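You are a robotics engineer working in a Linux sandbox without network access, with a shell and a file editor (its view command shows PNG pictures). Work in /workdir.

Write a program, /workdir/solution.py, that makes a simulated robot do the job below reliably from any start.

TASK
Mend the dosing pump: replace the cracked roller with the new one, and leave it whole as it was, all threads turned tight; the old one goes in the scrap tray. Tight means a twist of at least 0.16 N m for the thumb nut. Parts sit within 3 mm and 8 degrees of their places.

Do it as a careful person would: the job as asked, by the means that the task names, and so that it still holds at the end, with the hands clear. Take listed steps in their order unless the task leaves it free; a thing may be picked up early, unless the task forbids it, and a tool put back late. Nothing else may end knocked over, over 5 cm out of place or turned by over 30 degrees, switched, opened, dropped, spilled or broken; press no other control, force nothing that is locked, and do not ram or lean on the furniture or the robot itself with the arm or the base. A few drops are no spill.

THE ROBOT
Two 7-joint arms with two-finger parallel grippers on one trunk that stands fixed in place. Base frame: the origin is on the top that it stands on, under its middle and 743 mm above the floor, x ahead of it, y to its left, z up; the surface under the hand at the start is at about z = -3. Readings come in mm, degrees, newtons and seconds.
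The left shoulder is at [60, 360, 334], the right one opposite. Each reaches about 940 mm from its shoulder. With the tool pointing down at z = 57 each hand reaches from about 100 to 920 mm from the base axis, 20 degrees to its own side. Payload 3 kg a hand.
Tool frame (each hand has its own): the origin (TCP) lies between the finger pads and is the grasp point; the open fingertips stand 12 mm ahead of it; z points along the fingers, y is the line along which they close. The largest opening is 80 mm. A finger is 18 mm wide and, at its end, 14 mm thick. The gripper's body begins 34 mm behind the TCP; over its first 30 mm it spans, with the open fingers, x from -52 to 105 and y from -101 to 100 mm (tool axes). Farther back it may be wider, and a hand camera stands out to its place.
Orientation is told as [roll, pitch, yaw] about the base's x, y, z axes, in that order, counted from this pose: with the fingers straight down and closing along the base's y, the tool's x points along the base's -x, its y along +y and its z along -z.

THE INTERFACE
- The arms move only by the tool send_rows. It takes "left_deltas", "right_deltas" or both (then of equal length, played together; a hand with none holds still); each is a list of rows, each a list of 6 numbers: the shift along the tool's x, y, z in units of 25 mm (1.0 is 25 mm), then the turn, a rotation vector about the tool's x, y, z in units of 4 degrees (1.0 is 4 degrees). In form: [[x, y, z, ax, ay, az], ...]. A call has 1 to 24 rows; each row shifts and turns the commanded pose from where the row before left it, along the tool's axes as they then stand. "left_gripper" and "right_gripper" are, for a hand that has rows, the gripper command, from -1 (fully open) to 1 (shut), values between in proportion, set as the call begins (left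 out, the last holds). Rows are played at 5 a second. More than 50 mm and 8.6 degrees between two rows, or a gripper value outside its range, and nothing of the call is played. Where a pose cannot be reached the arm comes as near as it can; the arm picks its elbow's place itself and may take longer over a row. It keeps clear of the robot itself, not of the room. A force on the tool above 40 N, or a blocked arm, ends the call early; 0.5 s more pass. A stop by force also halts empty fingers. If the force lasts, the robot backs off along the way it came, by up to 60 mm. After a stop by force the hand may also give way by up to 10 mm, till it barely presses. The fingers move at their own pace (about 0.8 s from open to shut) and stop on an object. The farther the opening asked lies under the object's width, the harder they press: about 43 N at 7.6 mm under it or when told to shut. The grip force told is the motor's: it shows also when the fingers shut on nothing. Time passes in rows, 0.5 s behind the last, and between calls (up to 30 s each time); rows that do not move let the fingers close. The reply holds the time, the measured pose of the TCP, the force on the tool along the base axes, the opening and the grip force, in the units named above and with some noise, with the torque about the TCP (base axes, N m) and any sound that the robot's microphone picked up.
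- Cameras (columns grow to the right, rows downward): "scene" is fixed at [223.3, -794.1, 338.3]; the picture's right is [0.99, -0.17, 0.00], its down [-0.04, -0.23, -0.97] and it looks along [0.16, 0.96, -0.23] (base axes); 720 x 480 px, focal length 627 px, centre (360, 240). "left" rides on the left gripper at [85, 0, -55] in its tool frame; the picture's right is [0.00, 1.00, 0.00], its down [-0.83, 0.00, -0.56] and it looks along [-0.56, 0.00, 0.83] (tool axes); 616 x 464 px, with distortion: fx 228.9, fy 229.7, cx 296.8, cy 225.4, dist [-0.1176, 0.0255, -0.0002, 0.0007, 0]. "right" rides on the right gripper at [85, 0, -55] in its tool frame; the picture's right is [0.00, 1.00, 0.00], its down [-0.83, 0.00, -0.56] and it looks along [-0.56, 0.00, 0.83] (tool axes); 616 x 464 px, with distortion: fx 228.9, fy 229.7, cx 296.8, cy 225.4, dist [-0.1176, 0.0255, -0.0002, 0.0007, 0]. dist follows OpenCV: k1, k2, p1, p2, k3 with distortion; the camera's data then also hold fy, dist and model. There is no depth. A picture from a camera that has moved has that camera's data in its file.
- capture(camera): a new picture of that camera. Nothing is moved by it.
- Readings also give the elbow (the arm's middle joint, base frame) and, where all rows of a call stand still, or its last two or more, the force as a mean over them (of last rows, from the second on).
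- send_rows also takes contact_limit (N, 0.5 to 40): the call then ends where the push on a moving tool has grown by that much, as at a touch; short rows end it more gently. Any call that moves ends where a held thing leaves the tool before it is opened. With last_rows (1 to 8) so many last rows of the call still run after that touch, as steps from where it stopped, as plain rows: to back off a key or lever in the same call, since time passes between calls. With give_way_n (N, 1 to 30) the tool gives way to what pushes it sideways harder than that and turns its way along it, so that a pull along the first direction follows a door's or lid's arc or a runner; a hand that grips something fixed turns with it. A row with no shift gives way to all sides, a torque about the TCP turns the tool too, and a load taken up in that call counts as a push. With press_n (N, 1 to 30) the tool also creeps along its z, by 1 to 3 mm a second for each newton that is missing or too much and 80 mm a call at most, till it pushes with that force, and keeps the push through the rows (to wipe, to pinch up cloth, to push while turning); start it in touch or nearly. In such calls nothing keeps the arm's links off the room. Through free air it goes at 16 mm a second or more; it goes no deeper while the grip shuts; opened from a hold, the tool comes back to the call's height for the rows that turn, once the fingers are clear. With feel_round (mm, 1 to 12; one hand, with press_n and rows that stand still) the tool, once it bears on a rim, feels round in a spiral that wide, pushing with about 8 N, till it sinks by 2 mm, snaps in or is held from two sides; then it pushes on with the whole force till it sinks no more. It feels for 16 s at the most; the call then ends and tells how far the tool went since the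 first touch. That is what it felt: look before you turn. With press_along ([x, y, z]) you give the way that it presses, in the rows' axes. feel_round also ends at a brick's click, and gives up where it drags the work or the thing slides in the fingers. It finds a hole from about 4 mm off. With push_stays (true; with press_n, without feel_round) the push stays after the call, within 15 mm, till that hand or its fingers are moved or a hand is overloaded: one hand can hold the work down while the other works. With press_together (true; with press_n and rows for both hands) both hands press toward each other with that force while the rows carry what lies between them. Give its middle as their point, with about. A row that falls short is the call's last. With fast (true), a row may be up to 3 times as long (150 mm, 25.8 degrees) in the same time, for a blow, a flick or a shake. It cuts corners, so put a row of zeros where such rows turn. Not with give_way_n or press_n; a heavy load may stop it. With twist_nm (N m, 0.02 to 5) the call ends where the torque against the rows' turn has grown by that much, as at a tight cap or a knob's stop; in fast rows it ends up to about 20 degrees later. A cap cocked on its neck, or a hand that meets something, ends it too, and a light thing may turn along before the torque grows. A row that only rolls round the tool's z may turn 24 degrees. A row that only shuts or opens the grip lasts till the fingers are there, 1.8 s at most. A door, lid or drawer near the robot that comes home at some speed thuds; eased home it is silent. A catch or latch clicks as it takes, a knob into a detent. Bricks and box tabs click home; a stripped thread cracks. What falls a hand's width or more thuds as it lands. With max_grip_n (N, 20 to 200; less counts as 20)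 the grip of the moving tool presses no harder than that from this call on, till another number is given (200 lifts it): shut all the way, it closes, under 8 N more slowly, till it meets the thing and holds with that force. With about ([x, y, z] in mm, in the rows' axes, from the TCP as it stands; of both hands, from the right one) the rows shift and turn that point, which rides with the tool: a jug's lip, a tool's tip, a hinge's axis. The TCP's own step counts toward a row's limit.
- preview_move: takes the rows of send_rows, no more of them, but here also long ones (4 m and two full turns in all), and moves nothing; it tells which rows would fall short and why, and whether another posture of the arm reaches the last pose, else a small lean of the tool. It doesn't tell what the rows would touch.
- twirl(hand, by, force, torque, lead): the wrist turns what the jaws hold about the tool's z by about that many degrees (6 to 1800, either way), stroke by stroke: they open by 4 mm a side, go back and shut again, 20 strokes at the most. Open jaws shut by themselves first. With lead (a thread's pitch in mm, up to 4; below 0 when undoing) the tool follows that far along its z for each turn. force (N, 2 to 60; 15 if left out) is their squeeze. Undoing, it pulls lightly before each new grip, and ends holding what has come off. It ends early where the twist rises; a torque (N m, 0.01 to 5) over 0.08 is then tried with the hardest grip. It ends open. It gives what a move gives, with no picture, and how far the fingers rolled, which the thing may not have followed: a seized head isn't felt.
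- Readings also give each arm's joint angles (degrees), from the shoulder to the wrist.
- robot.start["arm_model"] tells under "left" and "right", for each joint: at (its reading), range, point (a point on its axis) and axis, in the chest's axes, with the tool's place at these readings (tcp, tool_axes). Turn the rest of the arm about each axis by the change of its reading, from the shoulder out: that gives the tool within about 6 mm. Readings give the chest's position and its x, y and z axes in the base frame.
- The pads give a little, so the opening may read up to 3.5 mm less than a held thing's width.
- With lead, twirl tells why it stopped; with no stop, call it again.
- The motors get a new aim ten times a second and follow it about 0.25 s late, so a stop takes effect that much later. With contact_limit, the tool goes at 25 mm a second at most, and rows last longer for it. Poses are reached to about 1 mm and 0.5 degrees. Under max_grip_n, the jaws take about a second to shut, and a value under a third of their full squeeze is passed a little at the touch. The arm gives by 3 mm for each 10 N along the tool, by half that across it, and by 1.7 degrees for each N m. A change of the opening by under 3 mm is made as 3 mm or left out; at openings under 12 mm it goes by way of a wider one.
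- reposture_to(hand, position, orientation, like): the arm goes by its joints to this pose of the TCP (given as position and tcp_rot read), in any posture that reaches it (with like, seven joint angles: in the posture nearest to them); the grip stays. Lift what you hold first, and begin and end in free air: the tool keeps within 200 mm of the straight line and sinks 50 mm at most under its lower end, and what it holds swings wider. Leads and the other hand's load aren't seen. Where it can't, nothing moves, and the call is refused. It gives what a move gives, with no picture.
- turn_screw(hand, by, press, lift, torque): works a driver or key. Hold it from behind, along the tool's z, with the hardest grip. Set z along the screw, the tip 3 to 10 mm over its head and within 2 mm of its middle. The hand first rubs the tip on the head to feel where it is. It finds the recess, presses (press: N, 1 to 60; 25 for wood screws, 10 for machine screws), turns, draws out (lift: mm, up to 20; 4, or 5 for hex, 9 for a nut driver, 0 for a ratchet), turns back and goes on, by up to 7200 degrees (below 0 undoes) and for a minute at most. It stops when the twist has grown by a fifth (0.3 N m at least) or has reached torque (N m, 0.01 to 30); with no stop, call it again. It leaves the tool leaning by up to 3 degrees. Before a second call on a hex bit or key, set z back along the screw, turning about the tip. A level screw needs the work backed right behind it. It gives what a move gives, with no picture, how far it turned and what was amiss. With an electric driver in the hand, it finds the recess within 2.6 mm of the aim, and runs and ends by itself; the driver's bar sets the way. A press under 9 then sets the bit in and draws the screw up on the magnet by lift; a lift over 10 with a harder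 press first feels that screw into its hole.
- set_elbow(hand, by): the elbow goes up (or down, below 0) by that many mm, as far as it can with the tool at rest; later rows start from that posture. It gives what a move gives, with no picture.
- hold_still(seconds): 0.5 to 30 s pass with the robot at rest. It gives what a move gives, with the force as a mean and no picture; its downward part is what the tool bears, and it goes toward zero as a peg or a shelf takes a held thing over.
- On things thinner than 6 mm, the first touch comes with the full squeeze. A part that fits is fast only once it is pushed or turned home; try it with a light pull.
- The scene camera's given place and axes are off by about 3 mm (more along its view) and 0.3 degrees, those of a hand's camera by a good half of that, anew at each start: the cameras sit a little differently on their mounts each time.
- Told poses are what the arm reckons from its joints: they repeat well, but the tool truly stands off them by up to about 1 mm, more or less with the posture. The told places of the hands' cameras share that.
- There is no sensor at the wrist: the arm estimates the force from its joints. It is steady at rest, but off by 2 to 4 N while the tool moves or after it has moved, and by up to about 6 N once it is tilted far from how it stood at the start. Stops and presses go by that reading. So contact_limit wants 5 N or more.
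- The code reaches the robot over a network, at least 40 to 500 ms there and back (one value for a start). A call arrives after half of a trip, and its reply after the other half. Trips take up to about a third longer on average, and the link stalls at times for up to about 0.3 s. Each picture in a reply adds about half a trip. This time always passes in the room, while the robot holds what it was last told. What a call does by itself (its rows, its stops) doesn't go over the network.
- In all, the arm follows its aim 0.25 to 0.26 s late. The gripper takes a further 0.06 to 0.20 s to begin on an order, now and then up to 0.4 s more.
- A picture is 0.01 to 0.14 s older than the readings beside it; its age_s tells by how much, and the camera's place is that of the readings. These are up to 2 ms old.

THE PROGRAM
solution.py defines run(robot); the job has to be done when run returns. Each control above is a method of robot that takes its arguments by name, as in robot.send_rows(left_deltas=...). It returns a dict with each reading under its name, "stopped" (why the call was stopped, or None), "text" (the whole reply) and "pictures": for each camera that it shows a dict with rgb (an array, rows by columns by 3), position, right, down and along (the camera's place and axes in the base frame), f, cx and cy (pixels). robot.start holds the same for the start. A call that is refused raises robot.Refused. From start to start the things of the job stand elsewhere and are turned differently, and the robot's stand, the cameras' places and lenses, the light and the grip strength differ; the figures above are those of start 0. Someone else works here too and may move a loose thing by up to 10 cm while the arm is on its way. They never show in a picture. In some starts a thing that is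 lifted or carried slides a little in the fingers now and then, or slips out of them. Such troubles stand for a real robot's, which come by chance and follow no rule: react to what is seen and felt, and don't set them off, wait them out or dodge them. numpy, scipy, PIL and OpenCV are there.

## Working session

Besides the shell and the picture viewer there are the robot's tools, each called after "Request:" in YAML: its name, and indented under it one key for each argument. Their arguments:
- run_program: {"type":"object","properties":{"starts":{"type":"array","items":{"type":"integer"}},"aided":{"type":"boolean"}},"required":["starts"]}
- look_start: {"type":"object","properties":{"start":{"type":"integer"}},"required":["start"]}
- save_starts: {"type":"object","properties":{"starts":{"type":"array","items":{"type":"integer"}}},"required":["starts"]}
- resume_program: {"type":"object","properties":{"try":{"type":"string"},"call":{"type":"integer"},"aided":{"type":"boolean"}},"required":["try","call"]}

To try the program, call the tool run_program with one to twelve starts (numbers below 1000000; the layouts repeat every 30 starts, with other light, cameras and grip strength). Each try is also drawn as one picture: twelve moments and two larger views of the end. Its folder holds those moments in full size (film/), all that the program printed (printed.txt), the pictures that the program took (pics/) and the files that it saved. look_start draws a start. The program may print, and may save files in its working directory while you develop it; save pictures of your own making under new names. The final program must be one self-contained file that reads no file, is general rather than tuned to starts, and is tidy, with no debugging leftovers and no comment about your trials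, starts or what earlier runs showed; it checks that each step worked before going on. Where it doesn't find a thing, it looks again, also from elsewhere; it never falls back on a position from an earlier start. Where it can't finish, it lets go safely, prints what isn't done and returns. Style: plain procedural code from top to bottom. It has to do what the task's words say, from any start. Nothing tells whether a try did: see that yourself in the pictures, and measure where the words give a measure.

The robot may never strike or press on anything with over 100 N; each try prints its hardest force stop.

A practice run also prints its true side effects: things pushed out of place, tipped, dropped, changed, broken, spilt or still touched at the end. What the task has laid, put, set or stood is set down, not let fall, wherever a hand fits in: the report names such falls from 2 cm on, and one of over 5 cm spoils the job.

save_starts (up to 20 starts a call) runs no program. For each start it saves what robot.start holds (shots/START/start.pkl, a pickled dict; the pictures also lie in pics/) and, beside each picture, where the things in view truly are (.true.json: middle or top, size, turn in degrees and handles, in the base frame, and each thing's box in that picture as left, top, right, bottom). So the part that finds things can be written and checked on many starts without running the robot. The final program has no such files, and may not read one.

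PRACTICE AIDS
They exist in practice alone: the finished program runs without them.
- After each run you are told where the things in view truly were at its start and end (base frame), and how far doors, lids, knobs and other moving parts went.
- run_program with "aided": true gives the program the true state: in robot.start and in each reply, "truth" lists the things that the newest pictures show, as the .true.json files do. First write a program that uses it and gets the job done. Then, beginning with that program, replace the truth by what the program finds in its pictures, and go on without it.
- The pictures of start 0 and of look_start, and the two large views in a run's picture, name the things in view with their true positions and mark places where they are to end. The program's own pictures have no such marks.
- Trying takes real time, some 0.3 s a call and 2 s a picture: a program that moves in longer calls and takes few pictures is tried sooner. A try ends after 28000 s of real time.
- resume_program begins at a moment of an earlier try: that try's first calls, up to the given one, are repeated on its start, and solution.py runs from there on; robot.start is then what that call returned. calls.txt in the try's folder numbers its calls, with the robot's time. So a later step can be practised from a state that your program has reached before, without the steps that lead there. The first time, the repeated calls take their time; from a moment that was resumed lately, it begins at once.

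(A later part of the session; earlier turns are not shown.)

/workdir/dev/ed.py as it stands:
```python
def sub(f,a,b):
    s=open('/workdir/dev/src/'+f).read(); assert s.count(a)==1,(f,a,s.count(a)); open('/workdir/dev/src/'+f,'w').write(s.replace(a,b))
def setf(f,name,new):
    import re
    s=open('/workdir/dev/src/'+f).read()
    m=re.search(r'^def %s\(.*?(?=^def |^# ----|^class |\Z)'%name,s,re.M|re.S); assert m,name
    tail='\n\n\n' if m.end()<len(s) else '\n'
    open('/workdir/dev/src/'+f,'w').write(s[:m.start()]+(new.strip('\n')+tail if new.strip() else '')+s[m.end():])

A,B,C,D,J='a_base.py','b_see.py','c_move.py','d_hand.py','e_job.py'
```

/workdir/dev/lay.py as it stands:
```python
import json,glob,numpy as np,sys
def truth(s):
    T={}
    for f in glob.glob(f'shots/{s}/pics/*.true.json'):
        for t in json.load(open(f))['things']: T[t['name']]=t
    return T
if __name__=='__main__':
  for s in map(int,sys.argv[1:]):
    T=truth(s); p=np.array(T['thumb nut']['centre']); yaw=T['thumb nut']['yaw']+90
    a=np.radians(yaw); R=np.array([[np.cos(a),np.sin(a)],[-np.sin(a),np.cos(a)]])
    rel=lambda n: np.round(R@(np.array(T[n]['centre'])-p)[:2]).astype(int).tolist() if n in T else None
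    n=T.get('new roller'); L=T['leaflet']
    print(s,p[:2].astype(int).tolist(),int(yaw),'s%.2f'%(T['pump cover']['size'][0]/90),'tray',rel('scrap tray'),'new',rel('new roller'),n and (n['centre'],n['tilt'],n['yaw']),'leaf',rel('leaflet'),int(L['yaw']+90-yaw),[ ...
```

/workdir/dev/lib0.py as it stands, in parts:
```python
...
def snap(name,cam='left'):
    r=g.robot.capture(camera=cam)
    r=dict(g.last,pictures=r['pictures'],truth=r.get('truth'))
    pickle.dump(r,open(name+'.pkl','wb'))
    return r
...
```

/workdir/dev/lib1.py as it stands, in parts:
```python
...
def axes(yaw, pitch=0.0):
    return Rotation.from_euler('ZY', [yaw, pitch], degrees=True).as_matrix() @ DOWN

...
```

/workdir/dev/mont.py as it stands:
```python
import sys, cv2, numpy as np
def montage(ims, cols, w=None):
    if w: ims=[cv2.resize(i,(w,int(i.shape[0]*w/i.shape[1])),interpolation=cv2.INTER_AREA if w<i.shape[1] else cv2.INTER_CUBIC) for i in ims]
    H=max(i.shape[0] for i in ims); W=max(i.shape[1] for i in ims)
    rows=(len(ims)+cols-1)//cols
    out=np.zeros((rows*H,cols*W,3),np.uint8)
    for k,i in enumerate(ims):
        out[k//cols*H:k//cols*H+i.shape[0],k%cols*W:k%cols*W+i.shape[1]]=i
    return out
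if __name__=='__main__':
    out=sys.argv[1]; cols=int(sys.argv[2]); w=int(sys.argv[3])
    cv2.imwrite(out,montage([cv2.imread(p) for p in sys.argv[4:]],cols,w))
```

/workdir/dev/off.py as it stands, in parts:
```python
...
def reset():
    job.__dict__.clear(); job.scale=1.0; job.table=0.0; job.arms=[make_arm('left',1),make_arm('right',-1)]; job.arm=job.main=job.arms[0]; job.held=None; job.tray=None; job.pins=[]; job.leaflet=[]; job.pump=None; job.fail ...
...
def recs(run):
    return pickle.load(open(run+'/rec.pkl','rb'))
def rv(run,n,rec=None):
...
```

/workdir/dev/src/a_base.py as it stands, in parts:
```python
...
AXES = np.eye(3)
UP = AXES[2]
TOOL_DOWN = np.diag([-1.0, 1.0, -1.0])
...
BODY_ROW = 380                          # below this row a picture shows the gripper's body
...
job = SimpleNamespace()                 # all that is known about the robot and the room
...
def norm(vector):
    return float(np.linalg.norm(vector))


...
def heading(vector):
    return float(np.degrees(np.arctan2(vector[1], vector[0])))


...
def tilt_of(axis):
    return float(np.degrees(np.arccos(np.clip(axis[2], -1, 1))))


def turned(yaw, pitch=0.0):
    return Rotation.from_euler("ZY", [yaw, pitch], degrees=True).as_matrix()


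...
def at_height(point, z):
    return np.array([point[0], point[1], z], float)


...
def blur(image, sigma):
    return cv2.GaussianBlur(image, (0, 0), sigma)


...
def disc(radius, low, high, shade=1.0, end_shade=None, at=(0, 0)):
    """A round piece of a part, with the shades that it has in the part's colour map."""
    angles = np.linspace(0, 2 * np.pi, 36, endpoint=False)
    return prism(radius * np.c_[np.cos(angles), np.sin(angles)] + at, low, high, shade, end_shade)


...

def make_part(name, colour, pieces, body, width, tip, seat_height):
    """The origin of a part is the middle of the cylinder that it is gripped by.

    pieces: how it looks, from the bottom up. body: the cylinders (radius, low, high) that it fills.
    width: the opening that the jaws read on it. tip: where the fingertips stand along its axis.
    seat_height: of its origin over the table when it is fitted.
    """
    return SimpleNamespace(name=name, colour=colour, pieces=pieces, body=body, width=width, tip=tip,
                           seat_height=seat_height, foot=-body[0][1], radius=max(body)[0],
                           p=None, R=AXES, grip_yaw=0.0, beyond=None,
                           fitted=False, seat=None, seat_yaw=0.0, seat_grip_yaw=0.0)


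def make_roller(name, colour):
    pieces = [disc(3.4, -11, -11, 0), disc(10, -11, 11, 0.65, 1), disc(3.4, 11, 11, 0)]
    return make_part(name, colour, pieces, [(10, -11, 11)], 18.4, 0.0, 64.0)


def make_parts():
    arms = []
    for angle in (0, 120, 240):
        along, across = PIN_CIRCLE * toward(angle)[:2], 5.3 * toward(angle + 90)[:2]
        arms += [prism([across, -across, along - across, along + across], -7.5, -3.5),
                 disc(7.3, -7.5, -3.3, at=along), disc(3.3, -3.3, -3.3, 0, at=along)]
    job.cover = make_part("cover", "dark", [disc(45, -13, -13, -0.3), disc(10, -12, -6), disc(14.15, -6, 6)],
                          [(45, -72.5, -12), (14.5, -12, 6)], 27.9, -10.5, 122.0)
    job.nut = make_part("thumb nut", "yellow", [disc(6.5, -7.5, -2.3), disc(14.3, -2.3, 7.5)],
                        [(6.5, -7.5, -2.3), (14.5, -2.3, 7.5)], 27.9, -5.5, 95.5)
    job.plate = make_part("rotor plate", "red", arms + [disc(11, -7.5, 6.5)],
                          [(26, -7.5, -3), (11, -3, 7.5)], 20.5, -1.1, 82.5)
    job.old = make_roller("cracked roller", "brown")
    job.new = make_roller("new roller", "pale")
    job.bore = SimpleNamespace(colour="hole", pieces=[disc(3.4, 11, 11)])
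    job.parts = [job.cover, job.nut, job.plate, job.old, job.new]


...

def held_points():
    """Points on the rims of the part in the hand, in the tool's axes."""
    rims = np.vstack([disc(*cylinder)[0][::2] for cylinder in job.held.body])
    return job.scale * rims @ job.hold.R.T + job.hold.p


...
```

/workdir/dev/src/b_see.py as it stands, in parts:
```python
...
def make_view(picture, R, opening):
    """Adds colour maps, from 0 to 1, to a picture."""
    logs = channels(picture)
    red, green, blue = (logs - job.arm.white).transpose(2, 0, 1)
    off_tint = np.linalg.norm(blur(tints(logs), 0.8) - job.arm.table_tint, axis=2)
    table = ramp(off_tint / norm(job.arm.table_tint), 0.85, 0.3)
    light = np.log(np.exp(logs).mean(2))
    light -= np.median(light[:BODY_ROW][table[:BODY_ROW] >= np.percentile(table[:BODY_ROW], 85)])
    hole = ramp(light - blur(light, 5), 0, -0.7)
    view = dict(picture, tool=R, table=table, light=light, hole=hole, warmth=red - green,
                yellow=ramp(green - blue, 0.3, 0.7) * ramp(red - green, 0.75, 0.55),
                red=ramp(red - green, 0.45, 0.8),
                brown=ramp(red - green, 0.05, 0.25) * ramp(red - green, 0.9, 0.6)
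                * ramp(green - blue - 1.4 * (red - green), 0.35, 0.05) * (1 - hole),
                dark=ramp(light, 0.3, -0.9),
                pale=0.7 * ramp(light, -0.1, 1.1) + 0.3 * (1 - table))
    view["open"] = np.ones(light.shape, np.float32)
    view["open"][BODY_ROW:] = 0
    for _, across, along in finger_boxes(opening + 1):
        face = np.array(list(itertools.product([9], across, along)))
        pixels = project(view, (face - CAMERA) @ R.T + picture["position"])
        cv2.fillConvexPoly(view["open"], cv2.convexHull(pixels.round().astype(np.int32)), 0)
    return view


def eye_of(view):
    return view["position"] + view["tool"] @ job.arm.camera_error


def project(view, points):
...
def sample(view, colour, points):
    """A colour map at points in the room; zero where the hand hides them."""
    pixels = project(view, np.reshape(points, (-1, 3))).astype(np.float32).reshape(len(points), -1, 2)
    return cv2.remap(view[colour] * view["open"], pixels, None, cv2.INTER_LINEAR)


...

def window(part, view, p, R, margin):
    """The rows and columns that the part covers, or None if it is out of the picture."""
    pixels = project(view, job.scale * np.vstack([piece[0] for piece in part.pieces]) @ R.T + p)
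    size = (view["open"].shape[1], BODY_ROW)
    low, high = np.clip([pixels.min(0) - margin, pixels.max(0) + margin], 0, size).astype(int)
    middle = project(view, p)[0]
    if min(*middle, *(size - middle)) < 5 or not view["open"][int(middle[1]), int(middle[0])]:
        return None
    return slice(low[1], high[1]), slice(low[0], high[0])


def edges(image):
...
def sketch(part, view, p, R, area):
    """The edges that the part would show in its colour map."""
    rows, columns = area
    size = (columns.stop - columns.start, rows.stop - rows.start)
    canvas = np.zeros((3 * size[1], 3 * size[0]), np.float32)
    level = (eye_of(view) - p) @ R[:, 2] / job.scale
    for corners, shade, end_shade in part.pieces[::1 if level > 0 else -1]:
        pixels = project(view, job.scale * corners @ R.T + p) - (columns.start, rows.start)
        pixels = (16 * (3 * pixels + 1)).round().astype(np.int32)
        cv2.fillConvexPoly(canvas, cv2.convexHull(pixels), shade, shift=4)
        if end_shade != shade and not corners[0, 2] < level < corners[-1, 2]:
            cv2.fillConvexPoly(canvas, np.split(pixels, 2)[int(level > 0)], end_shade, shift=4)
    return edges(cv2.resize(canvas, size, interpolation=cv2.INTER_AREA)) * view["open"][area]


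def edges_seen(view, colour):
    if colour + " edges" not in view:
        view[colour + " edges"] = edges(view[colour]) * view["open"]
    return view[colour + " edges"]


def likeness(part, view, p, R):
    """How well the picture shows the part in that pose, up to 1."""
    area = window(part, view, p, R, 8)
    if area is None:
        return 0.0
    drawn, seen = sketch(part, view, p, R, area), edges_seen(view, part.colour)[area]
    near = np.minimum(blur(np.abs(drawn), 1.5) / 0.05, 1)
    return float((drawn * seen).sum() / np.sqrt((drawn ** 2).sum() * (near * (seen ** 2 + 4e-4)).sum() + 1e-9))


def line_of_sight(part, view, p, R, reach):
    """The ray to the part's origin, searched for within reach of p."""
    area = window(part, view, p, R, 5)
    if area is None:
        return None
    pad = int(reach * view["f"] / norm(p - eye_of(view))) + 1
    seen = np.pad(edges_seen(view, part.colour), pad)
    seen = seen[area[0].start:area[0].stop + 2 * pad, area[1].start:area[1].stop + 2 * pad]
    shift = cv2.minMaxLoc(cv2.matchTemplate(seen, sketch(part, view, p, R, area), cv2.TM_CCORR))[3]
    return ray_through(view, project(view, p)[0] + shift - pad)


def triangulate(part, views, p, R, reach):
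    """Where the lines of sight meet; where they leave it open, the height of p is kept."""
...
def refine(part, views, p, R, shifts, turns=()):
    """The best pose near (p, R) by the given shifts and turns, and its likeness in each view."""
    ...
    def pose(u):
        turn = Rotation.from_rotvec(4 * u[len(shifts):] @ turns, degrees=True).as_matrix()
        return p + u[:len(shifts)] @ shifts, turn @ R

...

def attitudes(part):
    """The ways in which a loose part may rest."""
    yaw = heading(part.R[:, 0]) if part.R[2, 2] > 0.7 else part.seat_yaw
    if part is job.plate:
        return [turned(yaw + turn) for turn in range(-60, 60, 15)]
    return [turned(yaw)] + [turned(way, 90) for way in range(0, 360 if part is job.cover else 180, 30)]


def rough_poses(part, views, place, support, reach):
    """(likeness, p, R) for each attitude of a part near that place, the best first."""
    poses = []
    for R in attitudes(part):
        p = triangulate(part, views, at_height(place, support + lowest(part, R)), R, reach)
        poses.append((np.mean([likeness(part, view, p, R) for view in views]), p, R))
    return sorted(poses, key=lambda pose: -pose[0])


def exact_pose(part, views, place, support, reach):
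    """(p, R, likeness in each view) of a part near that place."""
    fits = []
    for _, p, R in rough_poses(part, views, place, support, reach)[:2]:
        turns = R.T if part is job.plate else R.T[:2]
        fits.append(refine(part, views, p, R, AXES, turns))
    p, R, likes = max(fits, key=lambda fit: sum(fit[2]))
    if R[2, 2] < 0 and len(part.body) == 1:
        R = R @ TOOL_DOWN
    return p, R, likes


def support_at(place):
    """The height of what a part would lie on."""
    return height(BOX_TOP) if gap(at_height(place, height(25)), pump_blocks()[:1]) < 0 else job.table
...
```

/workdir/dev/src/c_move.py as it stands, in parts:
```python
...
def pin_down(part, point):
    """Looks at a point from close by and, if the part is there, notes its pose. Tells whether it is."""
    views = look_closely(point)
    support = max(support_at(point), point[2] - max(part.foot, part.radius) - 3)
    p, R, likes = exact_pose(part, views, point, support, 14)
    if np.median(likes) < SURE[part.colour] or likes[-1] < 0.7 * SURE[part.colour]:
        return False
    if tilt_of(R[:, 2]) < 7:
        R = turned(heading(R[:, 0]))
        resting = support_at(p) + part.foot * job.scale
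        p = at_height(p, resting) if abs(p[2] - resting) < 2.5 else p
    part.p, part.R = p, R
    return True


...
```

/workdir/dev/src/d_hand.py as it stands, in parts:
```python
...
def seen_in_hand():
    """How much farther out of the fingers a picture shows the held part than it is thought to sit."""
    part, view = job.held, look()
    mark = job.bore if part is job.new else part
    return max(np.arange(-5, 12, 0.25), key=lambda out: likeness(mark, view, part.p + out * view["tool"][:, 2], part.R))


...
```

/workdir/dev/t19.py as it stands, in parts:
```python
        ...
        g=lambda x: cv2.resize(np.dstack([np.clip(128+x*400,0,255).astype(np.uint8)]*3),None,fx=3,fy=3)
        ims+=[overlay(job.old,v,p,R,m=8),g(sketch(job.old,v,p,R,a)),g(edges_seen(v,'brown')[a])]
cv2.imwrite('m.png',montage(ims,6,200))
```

View /tmp/a.png

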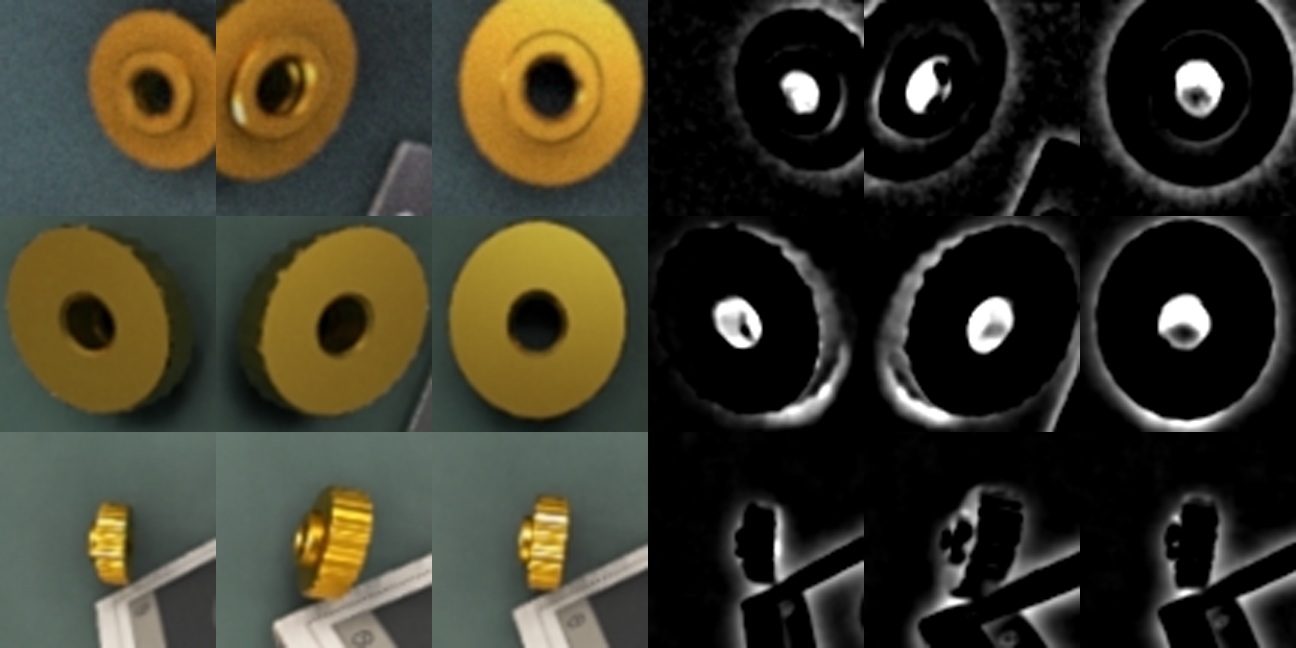

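```bash
cd /workdir/dev && grep -l "slipped" runs/*/printed.txt | wc -l; for f in $(grep -l "slipped" runs/*/printed.txt); do d=$(dirname $f); echo "== $d"; grep -B2 -m3 "TROUBLE the .* has slipped" $d/log.txt | grep -v TROUBLE | grep -E "^ *\. " | sed 's/^ *//' | cut -c1-260; done 2>/dev/null | tail -40; grep -c "has_slid True" runs/*/log.txt | grep -v ":0"
```

```text
8
== runs/017_start2
. 163 529s send_ 3  [397.6, 68.2, 97.1] [0.1, 30.0, -8.1] F [-1.0, -0.0, -0.0] w 0.0 ['stopped in row 3 (left hand): the held thing left the tool; the commanded pose is now the measured one'] HOLD new roller err [-30.9, 2.0, 81.3] tilt 0
== runs/018_start2
. 379 658s send_ 4  [278.3, -112.5, 112.9] [-0.2, -0.4, 60.2] F [-1.0, -1.0, -1.0] w 26.6  HOLD thumb nut err [-0.4, 0.5, -0.1] tilt 1
. 380 659s send_ 9  [299.3, -45.5, 113.9] [-0.1, -0.5, 30.7] F [-0.0, 0.0, -1.0] w 0.0 ['heard: thud', 'stopped in row 5 (left hand): the held thing left the tool; the commanded pose is now the measured one'] HOLD thumb nut err [23.5, -21.8, 101.7] tilt 0
. 713 1138s send_ 4  [296.4, -114.3, 117.5] [0.1, 0.2, -120.2] F [-1.0, -1.0, -2.0] w 26.6  HOLD thumb nut err [0.1, -0.5, 0.4] tilt 1
. 714 1140s send_ 17  [306.8, -51.2, 117.6] [0.1, -0.3, -66.0] F [0.0, -1.0, 0.0] w 0.0 ['heard: thud', 'stopped in row 8 (left hand): the held thing left the tool; the commanded pose is now the measured one'] HOLD thumb nut err [-130.8, -70.6, 110.1] tilt 2
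== runs/023_start0
. 218 545s send_ 4  [257.5, 67.2, 132.1] [-0.2, -0.1, -0.2]  F [-2.0, -1.0, 0.0] w 0.0 ['heard: thud', 'stopped in row 4 (left hand): the held thing left the tool; the commanded pose is now the measured one'] HOLD new roller err [43.0, 14.1, 107.3] tilt 169
== runs/030_start11
. 309 512s R send_ 4  [221.1, 214.7, 122.0] [-0.2, 0.4, 90.1]  F [0.0, -0.0, 2.0] w 0.0  ['heard: thud', 'stopped in row 4 (right hand): the held thing left the tool; the commanded pose is now the measured one'] HOLD thumb nut err [-1.1, -0.5, 100.5] tilt 0
== runs/032_start16
. 55 68s L send_ 9  [193.2, -150.8, 185.1] [-0.2, 0.4, -29.6]  F [2.0, 0.0, 0.0] w 28.1   HOLD cover err [-0.0, -0.3, -0.4] tilt 0
. 56 69s L send_ 5  [192.9, -151.3, 110.5] [-0.1, 0.5, -30.1]  F [-2.0, 2.0, 2.0] w 0.0  ['stopped in row 4 (left hand): the held thing left the tool; the commanded pose is now the measured one'] HOLD cover err [39.8, 41.8, 37.3] tilt 0
== runs/032_start17
. 259 470s R send_ 4  [194.0, 124.5, 111.7] [0.0, 0.1, 59.7]  F [-1.0, 0.0, -0.0] w 0.0  ['stopped in row 4 (right hand): the held thing left the tool; the commanded pose is now the measured one'] HOLD new roller err [-5.3, 5.5, 93.0] tilt 90
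. 401 641s R send_ 4  [366.4, -48.4, 117.2] [0.1, 0.0, 60.2]  F [-1.0, 0.0, -1.0] w 0.0  ['stopped in row 4 (right hand): the held thing left the tool; the commanded pose is now the measured one'] HOLD thumb nut err [4.5, 103.6, 83.9] tilt 155
== runs/033_start35
. 93 297s L send_ 22  [310.4, -111.7, 138.8] [-0.2, -0.3, -93.9]  F [1.0, -0.0, 1.0] w 0.0  ['heard: thud', 'stopped in row 19 (left hand): the held thing left the tool; the commanded pose is now the measured one'] HOLD thumb nut err [14.4, 1.1, 127.9] tilt 0
== runs/033_start59
. 101 328s R send_ 24  [265.3, 59.5, 143.5] [-0.1, 0.0, -120.8] q[-12.0, 23.0, 73.0] F [-2.0, 2.0, -0.0] w 0.0  ['stopped in row 9 (right hand): the held thing left the tool; the commanded pose is now the measured one'] HOLD thumb nut err [-32.3, 44.7, 110.9] 
runs/025_start2/log.txt:1
runs/032_start3/log.txt:1
```

```bash
cd /workdir/dev && cat > /tmp/p1.py <<'E'
exec(open('ed.py').read())
sub(A,'''def make_part(name, colour, pieces, body, width, tip, seat_height):''','''def make_part(name, colour, pieces, body, rests, width, tip, seat_height):''')
sub(A,'''    width: the opening that''','''    rests: the tilts at which it comes to rest on a flat top.
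    width: the opening that''')
sub(A,'''body=body, width=width, tip=tip,
                           seat_height''','''body=body, rests=rests, width=width, tip=tip,
                           seat_height''')
sub(A,'''[(10, -11, 11)], 18.4''','''[(10, -11, 11)], (0, 90), 18.4''')
sub(A,'''(14.5, -12, 6)], 27.9''','''(14.5, -12, 6)], (0, 90), 27.9''')
sub(A,'''(14.5, -2.3, 7.5)], 27.9''','''(14.5, -2.3, 7.5)], (0, 90, 180), 27.9''')
sub(A,'''(11, -3, 7.5)], 20.5''','''(11, -3, 7.5)], (0, 117, 180), 20.5''')
sub(A,'''pieces=[disc(3.4, 11, 11)])''','''pieces=[disc(3.4, 0, 0)])''')
setf(A,'lowest','''
def rims(part):
    """Points on the part's rims, in its own axes."""
    shapes = part.pieces if part is job.plate else [disc(*cylinder) for cylinder in part.body]
    return job.scale * np.vstack([corners for corners, _, _ in shapes])


def lowest(part, R):
    """How far the part reaches under its origin in the attitude R."""
    return -(rims(part) @ R[2]).min()
''')
setf(A,'held_points','''
def held_points():
    return rims(job.held)[::2] @ job.hold.R.T + job.hold.p
''')
sub(B,'''view = dict(picture, tool=R, table=table''','''view = dict(picture, tool=R, grain=1, edges={}, table=table''')
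setf(B,'window','''
def window(part, view, p, R, margin):
    """The rows and columns that the part covers, or None if it is out of the picture."""
    pixels = project(view, job.scale * np.vstack([piece[0] for piece in part.pieces]) @ R.T + p)
    size, margin = (view["open"].shape[1], BODY_ROW), margin * view["grain"]
    low, high = np.clip([pixels.min(0) - margin, pixels.max(0) + margin], 0, size).astype(int)
    middle = project(view, p)[0]
    if min(*middle, *(size - middle)) < 5 or not view["open"][int(middle[1]), int(middle[0])]:
        return None
    return slice(low[1], high[1]), slice(low[0], high[0])
''')
setf(B,'edges','''
def edges(image, grain):
    return blur(image, 0.7 * grain) - blur(image, 2.5 * grain)


def coarse(view, p):
    """The view with its edges as soft as they would be from far off."""
    return dict(view, grain=np.clip(round(1.4 * view["f"] / norm(p - eye_of(view))), 1, 3))
''')
sub(B,'''interpolation=cv2.INTER_AREA)) * view["open"][area]''','''interpolation=cv2.INTER_AREA), view["grain"]) * view["open"][area]''')
setf(B,'edges_seen','''
def edges_seen(view, colour):
    key = colour, view["grain"]
    if key not in view["edges"]:
        view["edges"][key] = edges(view[colour], view["grain"]) * view["open"]
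    return view["edges"][key]
''')
sub(B,'''blur(np.abs(drawn), 1.5)''','''blur(np.abs(drawn), 1.5 * view["grain"])''')
sub(B,'''def line_of_sight(''','''def bore_likeness(part, view, p, R):
    """How well the picture shows the mouth of the part's bore on the end that faces the camera."""
    end = np.sign((eye_of(view) - p) @ R[:, 2]) * part.foot * job.scale
    return likeness(job.bore, view, p + end * R[:, 2], R)


def line_of_sight(''')
setf(B,'attitudes','''
def attitudes(part, tilt):
    """The ways in which a loose part may be turned when it rests at that tilt."""
    yaw = heading(part.R[:, 0]) if part.R[2, 2] > 0.7 else part.seat_yaw
    turns = range(0, 360, 20) if tilt % 180 else range(-60, 60, 12) if part is job.plate else [0]
    return [turned(yaw + turn, -tilt) for turn in turns]
''')
setf(B,'rough_poses','''
def rough_poses(part, views, place, support, reach):
    """The best (likeness, p, R) near that place for each tilt that the part may rest at, the best first."""
    views, best = [coarse(view, place) for view in views], []
    for tilt in part.rests:
        poses = []
        for R in attitudes(part, tilt):
            p = triangulate(part, views, at_height(place, support + lowest(part, R)), R, reach)
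            poses.append((np.mean([likeness(part, view, p, R) for view in views]), p, R))
        best.append(max(poses, key=lambda pose: pose[0]))
    return sorted(best, key=lambda pose: -pose[0])
''')
setf(B,'exact_pose','''
def exact_pose(part, views, place, support, reach):
    """(p, R, likeness in each view) of a part near that place."""
    def fitted(views, p, R):
        return refine(part, views, p, R, AXES, R.T if part is job.plate else R.T[:2])

    soft = [coarse(view, place) for view in views]
    fits = [fitted(views, *fitted(soft, p, R)[:2]) for _, p, R in rough_poses(part, views, place, support, reach)]
    p, R, likes = max(fits, key=lambda fit: sum(fit[2]))
    if part is job.nut:
        both_ways = [(p, R, likes), fitted(views, p + 5.2 * job.scale * R[:, 2], R @ TOOL_DOWN)]
        return max(both_ways, key=lambda fit: sum(fit[2]) + sum(bore_likeness(part, v, *fit[:2]) for v in soft) / 2)
    return p, R @ TOOL_DOWN if R[2, 2] < 0 and len(part.body) == 1 else R, likes
''')
sub(D,'''    mark = job.bore if part is job.new else part
    return max(np.arange(-5, 12, 0.25), key=lambda out: likeness(mark, view, part.p + out * view["tool"][:, 2], part.R))''',
'''    match = bore_likeness if part is job.new else likeness
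    return max(np.arange(-5, 12, 0.25), key=lambda out: match(part, view, part.p + out * view["tool"][:, 2], part.R))''')
E
python /tmp/p1.py
cat > pd.py <<'E'
# pd.py pattern [part] : replays pin_down fits offline against the truth
import sys,re
exec(open('/workdir/dev/off.py').read())
from multiprocessing import Pool
cv2.setNumThreads(1)
NM={'cover':'pump cover'}
def cases(run):
    L=open(run+'/log.txt').read().split('\n'); out=[]; tag=0
    for i,l in enumerate(L):
        m=re.search(r'@(\d+)$',l)
        if m: tag=int(m[1])
        m=re.match(r'\s*> exact_pose (.*?) \[view.*?\] (\[.*?\]) (\S+)',l)
        if m:
            ns=[int(x[1]) for x in [re.search(r'\. pic (\d+)',k) for k in L[max(0,i-40):i]] if x][-3:]
            old=[k.strip() for k in L[i:i+40] if '< exact_pose' in k][0]
            out.append((run,m[1],np.array(eval(m[2])),float(m[3]),ns,tag,old))
    return out
def load(run,tag,ns):
    reset(); st=pickle.loads([s for s in pickle.load(open(run+'/snap.pkl','rb')) if s[0]<=tag][-1][2])
    for k in ('pump','pump_yaw','leaflet','tray','pins','taken'): setattr(job,k,st[k])
    for a,b in zip(job.parts,st['parts']): a.p,a.R,a.seat,a.seat_yaw,a.fitted=b.p,b.R,b.seat,b.seat_yaw,b.fitted
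    rec=recs(run); return [rv(run,n,rec) for n in ns]
def one(c):
    run,name,pt,sup,ns,tag,old=c
    vs=load(run,tag,ns); part=[p for p in job.parts if p.name==name][0]
    t0=time.process_time(); p,R,l=exact_pose(part,vs,pt,sup,14); dt=time.process_time()-t0
    t=vs[-1]['truth'].get(NM.get(name,name))
    pts=rims(part)@R.T+p; mid=(pts.min(0)+pts.max(0))/2 if name!='rotor plate' else p
    err=mid-t['centre']
    return run.split('/')[-1],name,ns[0],err.round(1).tolist(),round(tilt_of(R[:,2])),t['tilt'],np.round(l,2).tolist(),round(dt,1),old[-38:]
if __name__=='__main__':
    cs=[c for r in sorted(glob.glob('/workdir/runs/'+sys.argv[1])) if glob.glob(r+'/snap.pkl') for c in cases(r) if len(sys.argv)<3 or sys.argv[2] in c[1]]
    res=Pool(8).map(one,cs,1); pickle.dump(res,open('/tmp/pd.pkl','wb'))
    print(len(res),'cases; mean time',np.mean([r[7] for r in res]))
    for r in res:
        tt=min(r[5],180-r[5]) if 'roller' in r[1] else r[5]
        if norm(r[3])>(7.5 if 'plate' in r[1] else 3.5) or abs(r[4]-tt)>7 or len(sys.argv)>3: print(*r)
E
nproc; timeout 570 python pd.py '03[23]_start*' | cut -c1-170
```

```text
2
135 cases; mean time 1.6474074074074072
032_start14 cracked roller 23 [2.0, 0.9, -3.3] 2 0 [0.58, 0.44, 0.55] 1.1 0, 7.6],R(t3.1 y6.0),[0.57,0.43,0.56]]
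032_start16 cover 10 [-6.1, -16.3, -2.0] 90 0 [0.09, 0.06, 0.04] 2.1 59.9],R(t89.5 y91.1),[0.05,0.04,0.13]]
032_start16 new roller 70 [3.2, -2.8, -3.0] 0 0 [0.87, 0.91, 0.91] 1.0 0, 7.0],R(t0.4 y0.0),[0.87,0.90,0.91]]
032_start17 new roller 32 [88.1, 68.8, -9.5] 83 0 [0.14, 0.16, 0.15] 1.0 -3.4],R(t80.2 y-2.8),[0.14,0.14,0.15]]
032_start17 new roller 38 [169.8, -172.9, -1.0] 12 0 [0.19, 0.26, 0.13] 1.0 0, 8.4],R(t5.2 y0.1),[0.21,0.20,0.08]]
032_start17 new roller 41 [112.7, 70.4, -2.9] 90 0 [0.41, 0.0, 0.58] 0.9  1.4],R(t88.0 y-2.6),[0.60,0.00,0.49]]
032_start17 new roller 44 [96.3, -82.2, -0.9] 88 0 [0.46, 0.0, 0.59] 0.8  1.5],R(t89.9 y-3.3),[0.55,0.00,0.58]]
032_start17 thumb nut 85 [78.7, -69.5, 0.4] 135 155 [0.15, 0.0, 0.0] 1.3  0.4],R(t0.0 y130.3),[0.00,0.00,0.00]]
032_start17 thumb nut 91 [65.3, -219.7, -13.3] 84 155 [0.4, 0.46, 0.45] 1.3 3.0],R(t83.6 y146.4),[0.30,0.18,0.26]]
032_start17 thumb nut 94 [81.3, -116.5, -15.9] 93 155 [0.27, 0.35, 0.41] 1.6 .0],R(t93.9 y-111.5),[0.28,0.30,0.45]]
032_start17 thumb nut 101 [-2.5, 1.9, -24.5] 13 155 [0.88, 0.84, 0.71] 1.6  1.4],R(t3.8 y130.2),[0.89,0.90,0.58]]
032_start17 thumb nut 104 [-2.6, 3.1, -22.9] 11 155 [0.84, 0.86, 0.73] 1.6 3.4],R(t10.6 y130.1),[0.84,0.85,0.73]]
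032_start17 thumb nut 107 [-2.6, 1.7, -25.4] 3 155 [0.88, 0.88, 0.61] 1.4  1.2],R(t2.0 y130.1),[0.90,0.89,0.58]]
032_start17 thumb nut 110 [-2.9, 3.1, -23.2] 4 155 [0.8, 0.89, 0.75] 1.3  3.5],R(t3.7 y130.2),[0.80,0.89,0.75]]
032_start17 thumb nut 113 [-2.5, 2.0, -24.8] 10 155 [0.89, 0.84, 0.64] 1.5  1.2],R(t4.0 y130.2),[0.90,0.89,0.52]]
033_start35 thumb nut 16 [-0.1, -0.6, 0.8] 8 0 [0.8, 0.84, 0.73] 1.5 4.1],R(t2.1 y-134.1),[0.78,0.87,0.65]]
033_start35 new roller 34 [-33.7, -59.4, 20.1] 85 0 [0.21, 0.0, 0.02] 1.1 35.9],R(t61.3 y86.9),[0.20,0.03,0.01]]
033_start43 thumb nut 46 [0.0, 0.6, 0.9] 13 0 [0.74, 0.69, 0.78] 1.6  3.4],R(t3.3 y100.2),[0.64,0.73,0.78]]
033_start45 thumb nut 50 [0.4, -0.1, 1.6] 16 0 [0.89, 0.7, 0.82] 1.7  0.5],R(t2.3 y-39.7),[0.74,0.67,0.89]]
033_start53 new roller 28 [-1.4, 1.1, 3.4] 0 0 [0.83, 0.89, 0.89] 1.0 , 7.3],R(t0.9 y-0.0),[0.82,0.89,0.90]]
033_start59 thumb nut 17 [-255.7, 96.1, 54.3] 96 90 [0.27, 0.0, 0.26] 1.1 1.0],R(t96.6 y-86.5),[0.25,0.00,0.23]]
033_start59 thumb nut 59 [2.9, -0.4, 2.4] 92 90 [0.91, 0.88, 0.64] 1.1 1.9],R(t92.8 y-93.2),[0.89,0.87,0.66]]
033_start59 thumb nut 71 [2.8, -0.4, 2.2] 92 90 [0.88, 0.89, 0.64] 1.0 1.7],R(t92.5 y-93.3),[0.88,0.89,0.65]]
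```

```bash
cd /workdir/dev && cat > /tmp/v2.py <<'E'
import sys; __name__='x'
exec(open('/workdir/dev/pd.py').read())
cs=[c for r in sorted(glob.glob('/workdir/runs/03[23]_start*')) for c in cases(r) if 'nut' in c[1]]
for run,name,pt,sup,ns,tag,old in cs:
    if ns[0] in (85,91,94) or 'start59' in run: continue
    vs=load(run,tag,ns); part=job.nut; soft=[coarse(v,pt) for v in vs]; o=[]
    for tilt in (0,180):
        R=turned(0,-tilt); p=triangulate(part,soft,at_height(pt,sup+7.5),R,14)
        p,R,l=refine(part,vs,p,R,AXES)
        p2,R2,l2=refine(part,vs,p,R,AXES,R.T[:2])
        mouth=triangulate(job.bore,soft,p+7.5*UP,AXES,6); mouth=refine(job.bore,soft,mouth,AXES,AXES)[0]
        o.append('t%d z%.1f l%.2f b%.2f/%.2f m%.1f free %.2f t%.0f'%(tilt,p[2]-sup-7.5*job.scale,np.mean(l),np.mean([bore_likeness(part,v,p,R) for v in soft]),np.mean([bore_likeness(part,v,p,R) for v in vs]),mouth[2]-p[2]-7.5*job.scale,np.mean(l2),tilt_of(R2[:,2])))
    print(run[-11:],ns[0],' | '.join(o))
E
python /tmp/v2.py
```

```text
/032_start1 46 t0 z0.4 l0.74 b0.73/0.43 m-1.5 free 0.75 t1 | t180 z5.2 l0.74 b0.30/0.17 m-6.3 free 0.74 t180
032_start14 51 t0 z-1.1 l0.76 b0.66/0.39 m-1.0 free 0.77 t1 | t180 z4.2 l0.76 b0.29/0.16 m-6.4 free 0.76 t179
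032_start16 100 t0 z0.1 l0.76 b0.80/0.44 m-1.9 free 0.77 t3 | t180 z5.2 l0.76 b0.33/0.18 m-6.9 free 0.77 t177
032_start17 79 t0 z-0.4 l0.77 b0.82/0.57 m-1.5 free 0.80 t4 | t180 z4.5 l0.77 b0.39/0.20 m-6.4 free 0.80 t175
032_start17 101 t0 z-3.6 l0.78 b0.85/0.61 m1.2 free 0.79 t2 | t180 z1.4 l0.78 b0.61/0.33 m-3.7 free 0.79 t177
032_start17 104 t0 z-2.1 l0.76 b0.83/0.61 m1.4 free 0.81 t10 | t180 z2.9 l0.76 b0.67/0.43 m-3.7 free 0.81 t169
032_start17 107 t0 z-3.7 l0.78 b0.83/0.62 m1.5 free 0.79 t2 | t180 z1.3 l0.78 b0.67/0.44 m-3.4 free 0.79 t177
032_start17 110 t0 z-1.7 l0.80 b0.84/0.59 m1.5 free 0.81 t3 | t180 z3.3 l0.80 b0.68/0.44 m-3.3 free 0.81 t177
032_start17 113 t0 z-4.0 l0.75 b0.84/0.59 m1.3 free 0.77 t4 | t180 z1.1 l0.75 b0.64/0.38 m-3.9 free 0.78 t171
032_start20 45 t0 z-1.6 l0.77 b0.74/0.45 m-0.3 free 0.78 t2 | t180 z3.3 l0.77 b0.40/0.16 m-5.2 free 0.78 t176
032_start25 46 t0 z-0.3 l0.78 b0.72/0.40 m-1.2 free 0.78 t1 | t180 z4.6 l0.78 b0.30/0.13 m-6.0 free 0.78 t179
032_start27 50 t0 z-0.6 l0.76 b0.77/0.50 m-0.7 free 0.76 t0 | t180 z4.5 l0.76 b0.29/0.15 m-6.0 free 0.76 t180
032_start28 45 t0 z-2.3 l0.80 b0.90/0.82 m-0.1 free 0.81 t4 | t180 z2.9 l0.80 b0.62/0.59 m-5.4 free 0.81 t177
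/032_start3 44 t0 z-1.1 l0.80 b0.76/0.51 m-1.1 free 0.81 t3 | t180 z4.1 l0.80 b0.40/0.18 m-6.2 free 0.81 t178
/032_start4 46 t0 z-0.4 l0.83 b0.65/0.38 m-0.8 free 0.84 t1 | t180 z4.9 l0.83 b0.26/0.13 m-6.2 free 0.84 t178
033_start30 46 t0 z-0.3 l0.81 b0.76/0.47 m-1.3 free 0.81 t1 | t180 z4.8 l0.81 b0.34/0.19 m-6.4 free 0.81 t180
033_start35 16 t0 z-0.2 l0.76 b0.74/0.39 m-1.2 free 0.77 t3 | t180 z4.9 l0.76 b0.28/0.03 m-6.2 free 0.76 t179
033_start35 58 t0 z-0.2 l0.76 b0.68/0.38 m-1.2 free 0.76 t1 | t180 z4.8 l0.76 b0.27/0.15 m-6.2 free 0.76 t179
033_start36 45 t0 z0.3 l0.80 b0.73/0.32 m-1.3 free 0.82 t4 | t180 z5.2 l0.80 b0.34/0.10 m-6.3 free 0.82 t176
033_start42 46 t0 z-0.4 l0.82 b0.77/0.49 m-1.1 free 0.82 t3 | t180 z4.4 l0.82 b0.39/0.14 m-5.8 free 0.82 t180
033_start43 46 t0 z-1.5 l0.71 b0.80/0.47 m-0.3 free 0.73 t11 | t180 z3.4 l0.71 b0.45/0.19 m-5.2 free 0.72 t175
033_start45 50 t0 z-1.6 l0.76 b0.82/0.55 m0.3 free 0.80 t15 | t180 z3.6 l0.76 b0.61/0.27 m-4.8 free 0.78 t175
033_start51 45 t0 z-0.0 l0.78 b0.75/0.47 m-1.2 free 0.81 t4 | t180 z5.1 l0.78 b0.26/0.18 m-6.4 free 0.81 t176
033_start53 51 t0 z-0.8 l0.83 b0.68/0.36 m-1.0 free 0.83 t1 | t180 z4.3 l0.83 b0.30/0.15 m-5.9 free 0.83 t179
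```

```bash
cd /workdir/dev && cat > /tmp/v2.py <<'E'
import sys; __name__='x'
exec(open('/workdir/dev/pd.py').read())
cs=[c for r in sorted(glob.glob('/workdir/runs/03[0-3]_start*')) for c in cases(r) if 'nut' in c[1]]
ims=[]
for run,name,pt,sup,ns,tag,old in cs:
    if ns[0] in (85,91,94) or 'start59' in run: continue
    vs=load(run,tag,ns); part=job.nut; soft=[coarse(v,pt) for v in vs]; o=[]
    R=AXES; p=triangulate(part,soft,at_height(pt,sup+7.5),R,14)
    p,R,l=refine(part,vs,p,R,AXES)
    rings=np.array([disc(r,7.5,7.5)[0][:36] for r in np.arange(6,11,0.5)])*job.scale@R.T+p
    for v in vs:
        s=sample(v,'light',rings)
        d=np.diff(s.reshape(len(s),12,3).mean(2),2,axis=0)
        o.append('%.3f %.3f'%(np.median(np.abs(d).max(0)),np.median(np.ptp(s.reshape(len(s),12,3).mean(2),axis=0))))
    print(run[-11:],ns[0],round(np.mean(l),2),' | '.join(o))
E
python /tmp/v2.py
```

```text
030_start11 46 0.73 0.012 0.050 | 0.014 0.025 | 0.009 0.060
030_start11 51 0.76 0.015 0.037 | 0.017 0.036 | 0.009 0.048
030_start19 52 0.73 0.016 0.029 | 0.019 0.044 | 0.013 0.084
030_start24 56 0.74 0.008 0.019 | 0.012 0.040 | 0.007 0.073
030_start27 53 0.76 0.005 0.033 | 0.013 0.021 | 0.004 0.064
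030_start27 57 0.0 0.004 0.014 | 0.003 0.011 | 0.005 0.022
030_start27 63 0.72 0.014 0.025 | 0.007 0.021 | 0.006 0.079
030_start27 66 0.72 0.014 0.066 | 0.007 0.015 | 0.008 0.066
/030_start8 51 0.83 0.010 0.027 | 0.010 0.027 | 0.009 0.062
/030_start9 45 0.79 0.015 0.024 | 0.011 0.035 | 0.009 0.070
/032_start1 46 0.74 0.008 0.034 | 0.011 0.031 | 0.006 0.071
032_start14 51 0.76 0.007 0.015 | 0.008 0.031 | 0.005 0.045
032_start16 100 0.76 0.011 0.035 | 0.015 0.023 | 0.008 0.070
032_start17 79 0.77 0.010 0.029 | 0.016 0.040 | 0.013 0.066
032_start17 101 0.78 0.070 0.217 | 0.123 0.353 | 0.126 0.217
032_start17 104 0.76 0.062 0.188 | 0.115 0.340 | 0.103 0.211
032_start17 107 0.78 0.060 0.161 | 0.126 0.326 | 0.128 0.195
032_start17 110 0.8 0.059 0.206 | 0.103 0.314 | 0.100 0.271
032_start17 113 0.75 0.070 0.173 | 0.119 0.329 | 0.104 0.208
032_start20 45 0.77 0.006 0.015 | 0.008 0.032 | 0.006 0.049
032_start25 46 0.78 0.010 0.033 | 0.013 0.023 | 0.008 0.059
032_start27 50 0.76 0.005 0.021 | 0.007 0.036 | 0.006 0.078
032_start28 45 0.8 0.010 0.034 | 0.018 0.076 | 0.019 0.088
/032_start3 44 0.8 0.006 0.013 | 0.016 0.039 | 0.006 0.057
/032_start4 46 0.83 0.006 0.014 | 0.008 0.026 | 0.005 0.061
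033_start30 46 0.81 0.008 0.029 | 0.004 0.031 | 0.004 0.065
033_start35 16 0.76 0.005 0.024 | 0.013 0.040 | 0.007 0.082
033_start35 58 0.76 0.008 0.016 | 0.009 0.037 | 0.004 0.055
033_start36 45 0.8 0.005 0.015 | 0.004 0.028 | 0.006 0.060
033_start42 46 0.82 0.005 0.025 | 0.004 0.024 | 0.004 0.060
033_start43 46 0.71 0.008 0.019 | 0.008 0.036 | 0.009 0.059
033_start45 50 0.76 0.018 0.045 | 0.011 0.029 | 0.016 0.072
033_start51 45 0.78 0.011 0.028 | 0.015 0.042 | 0.009 0.048
033_start53 51 0.83 0.006 0.024 | 0.008 0.024 | 0.009 0.063
```

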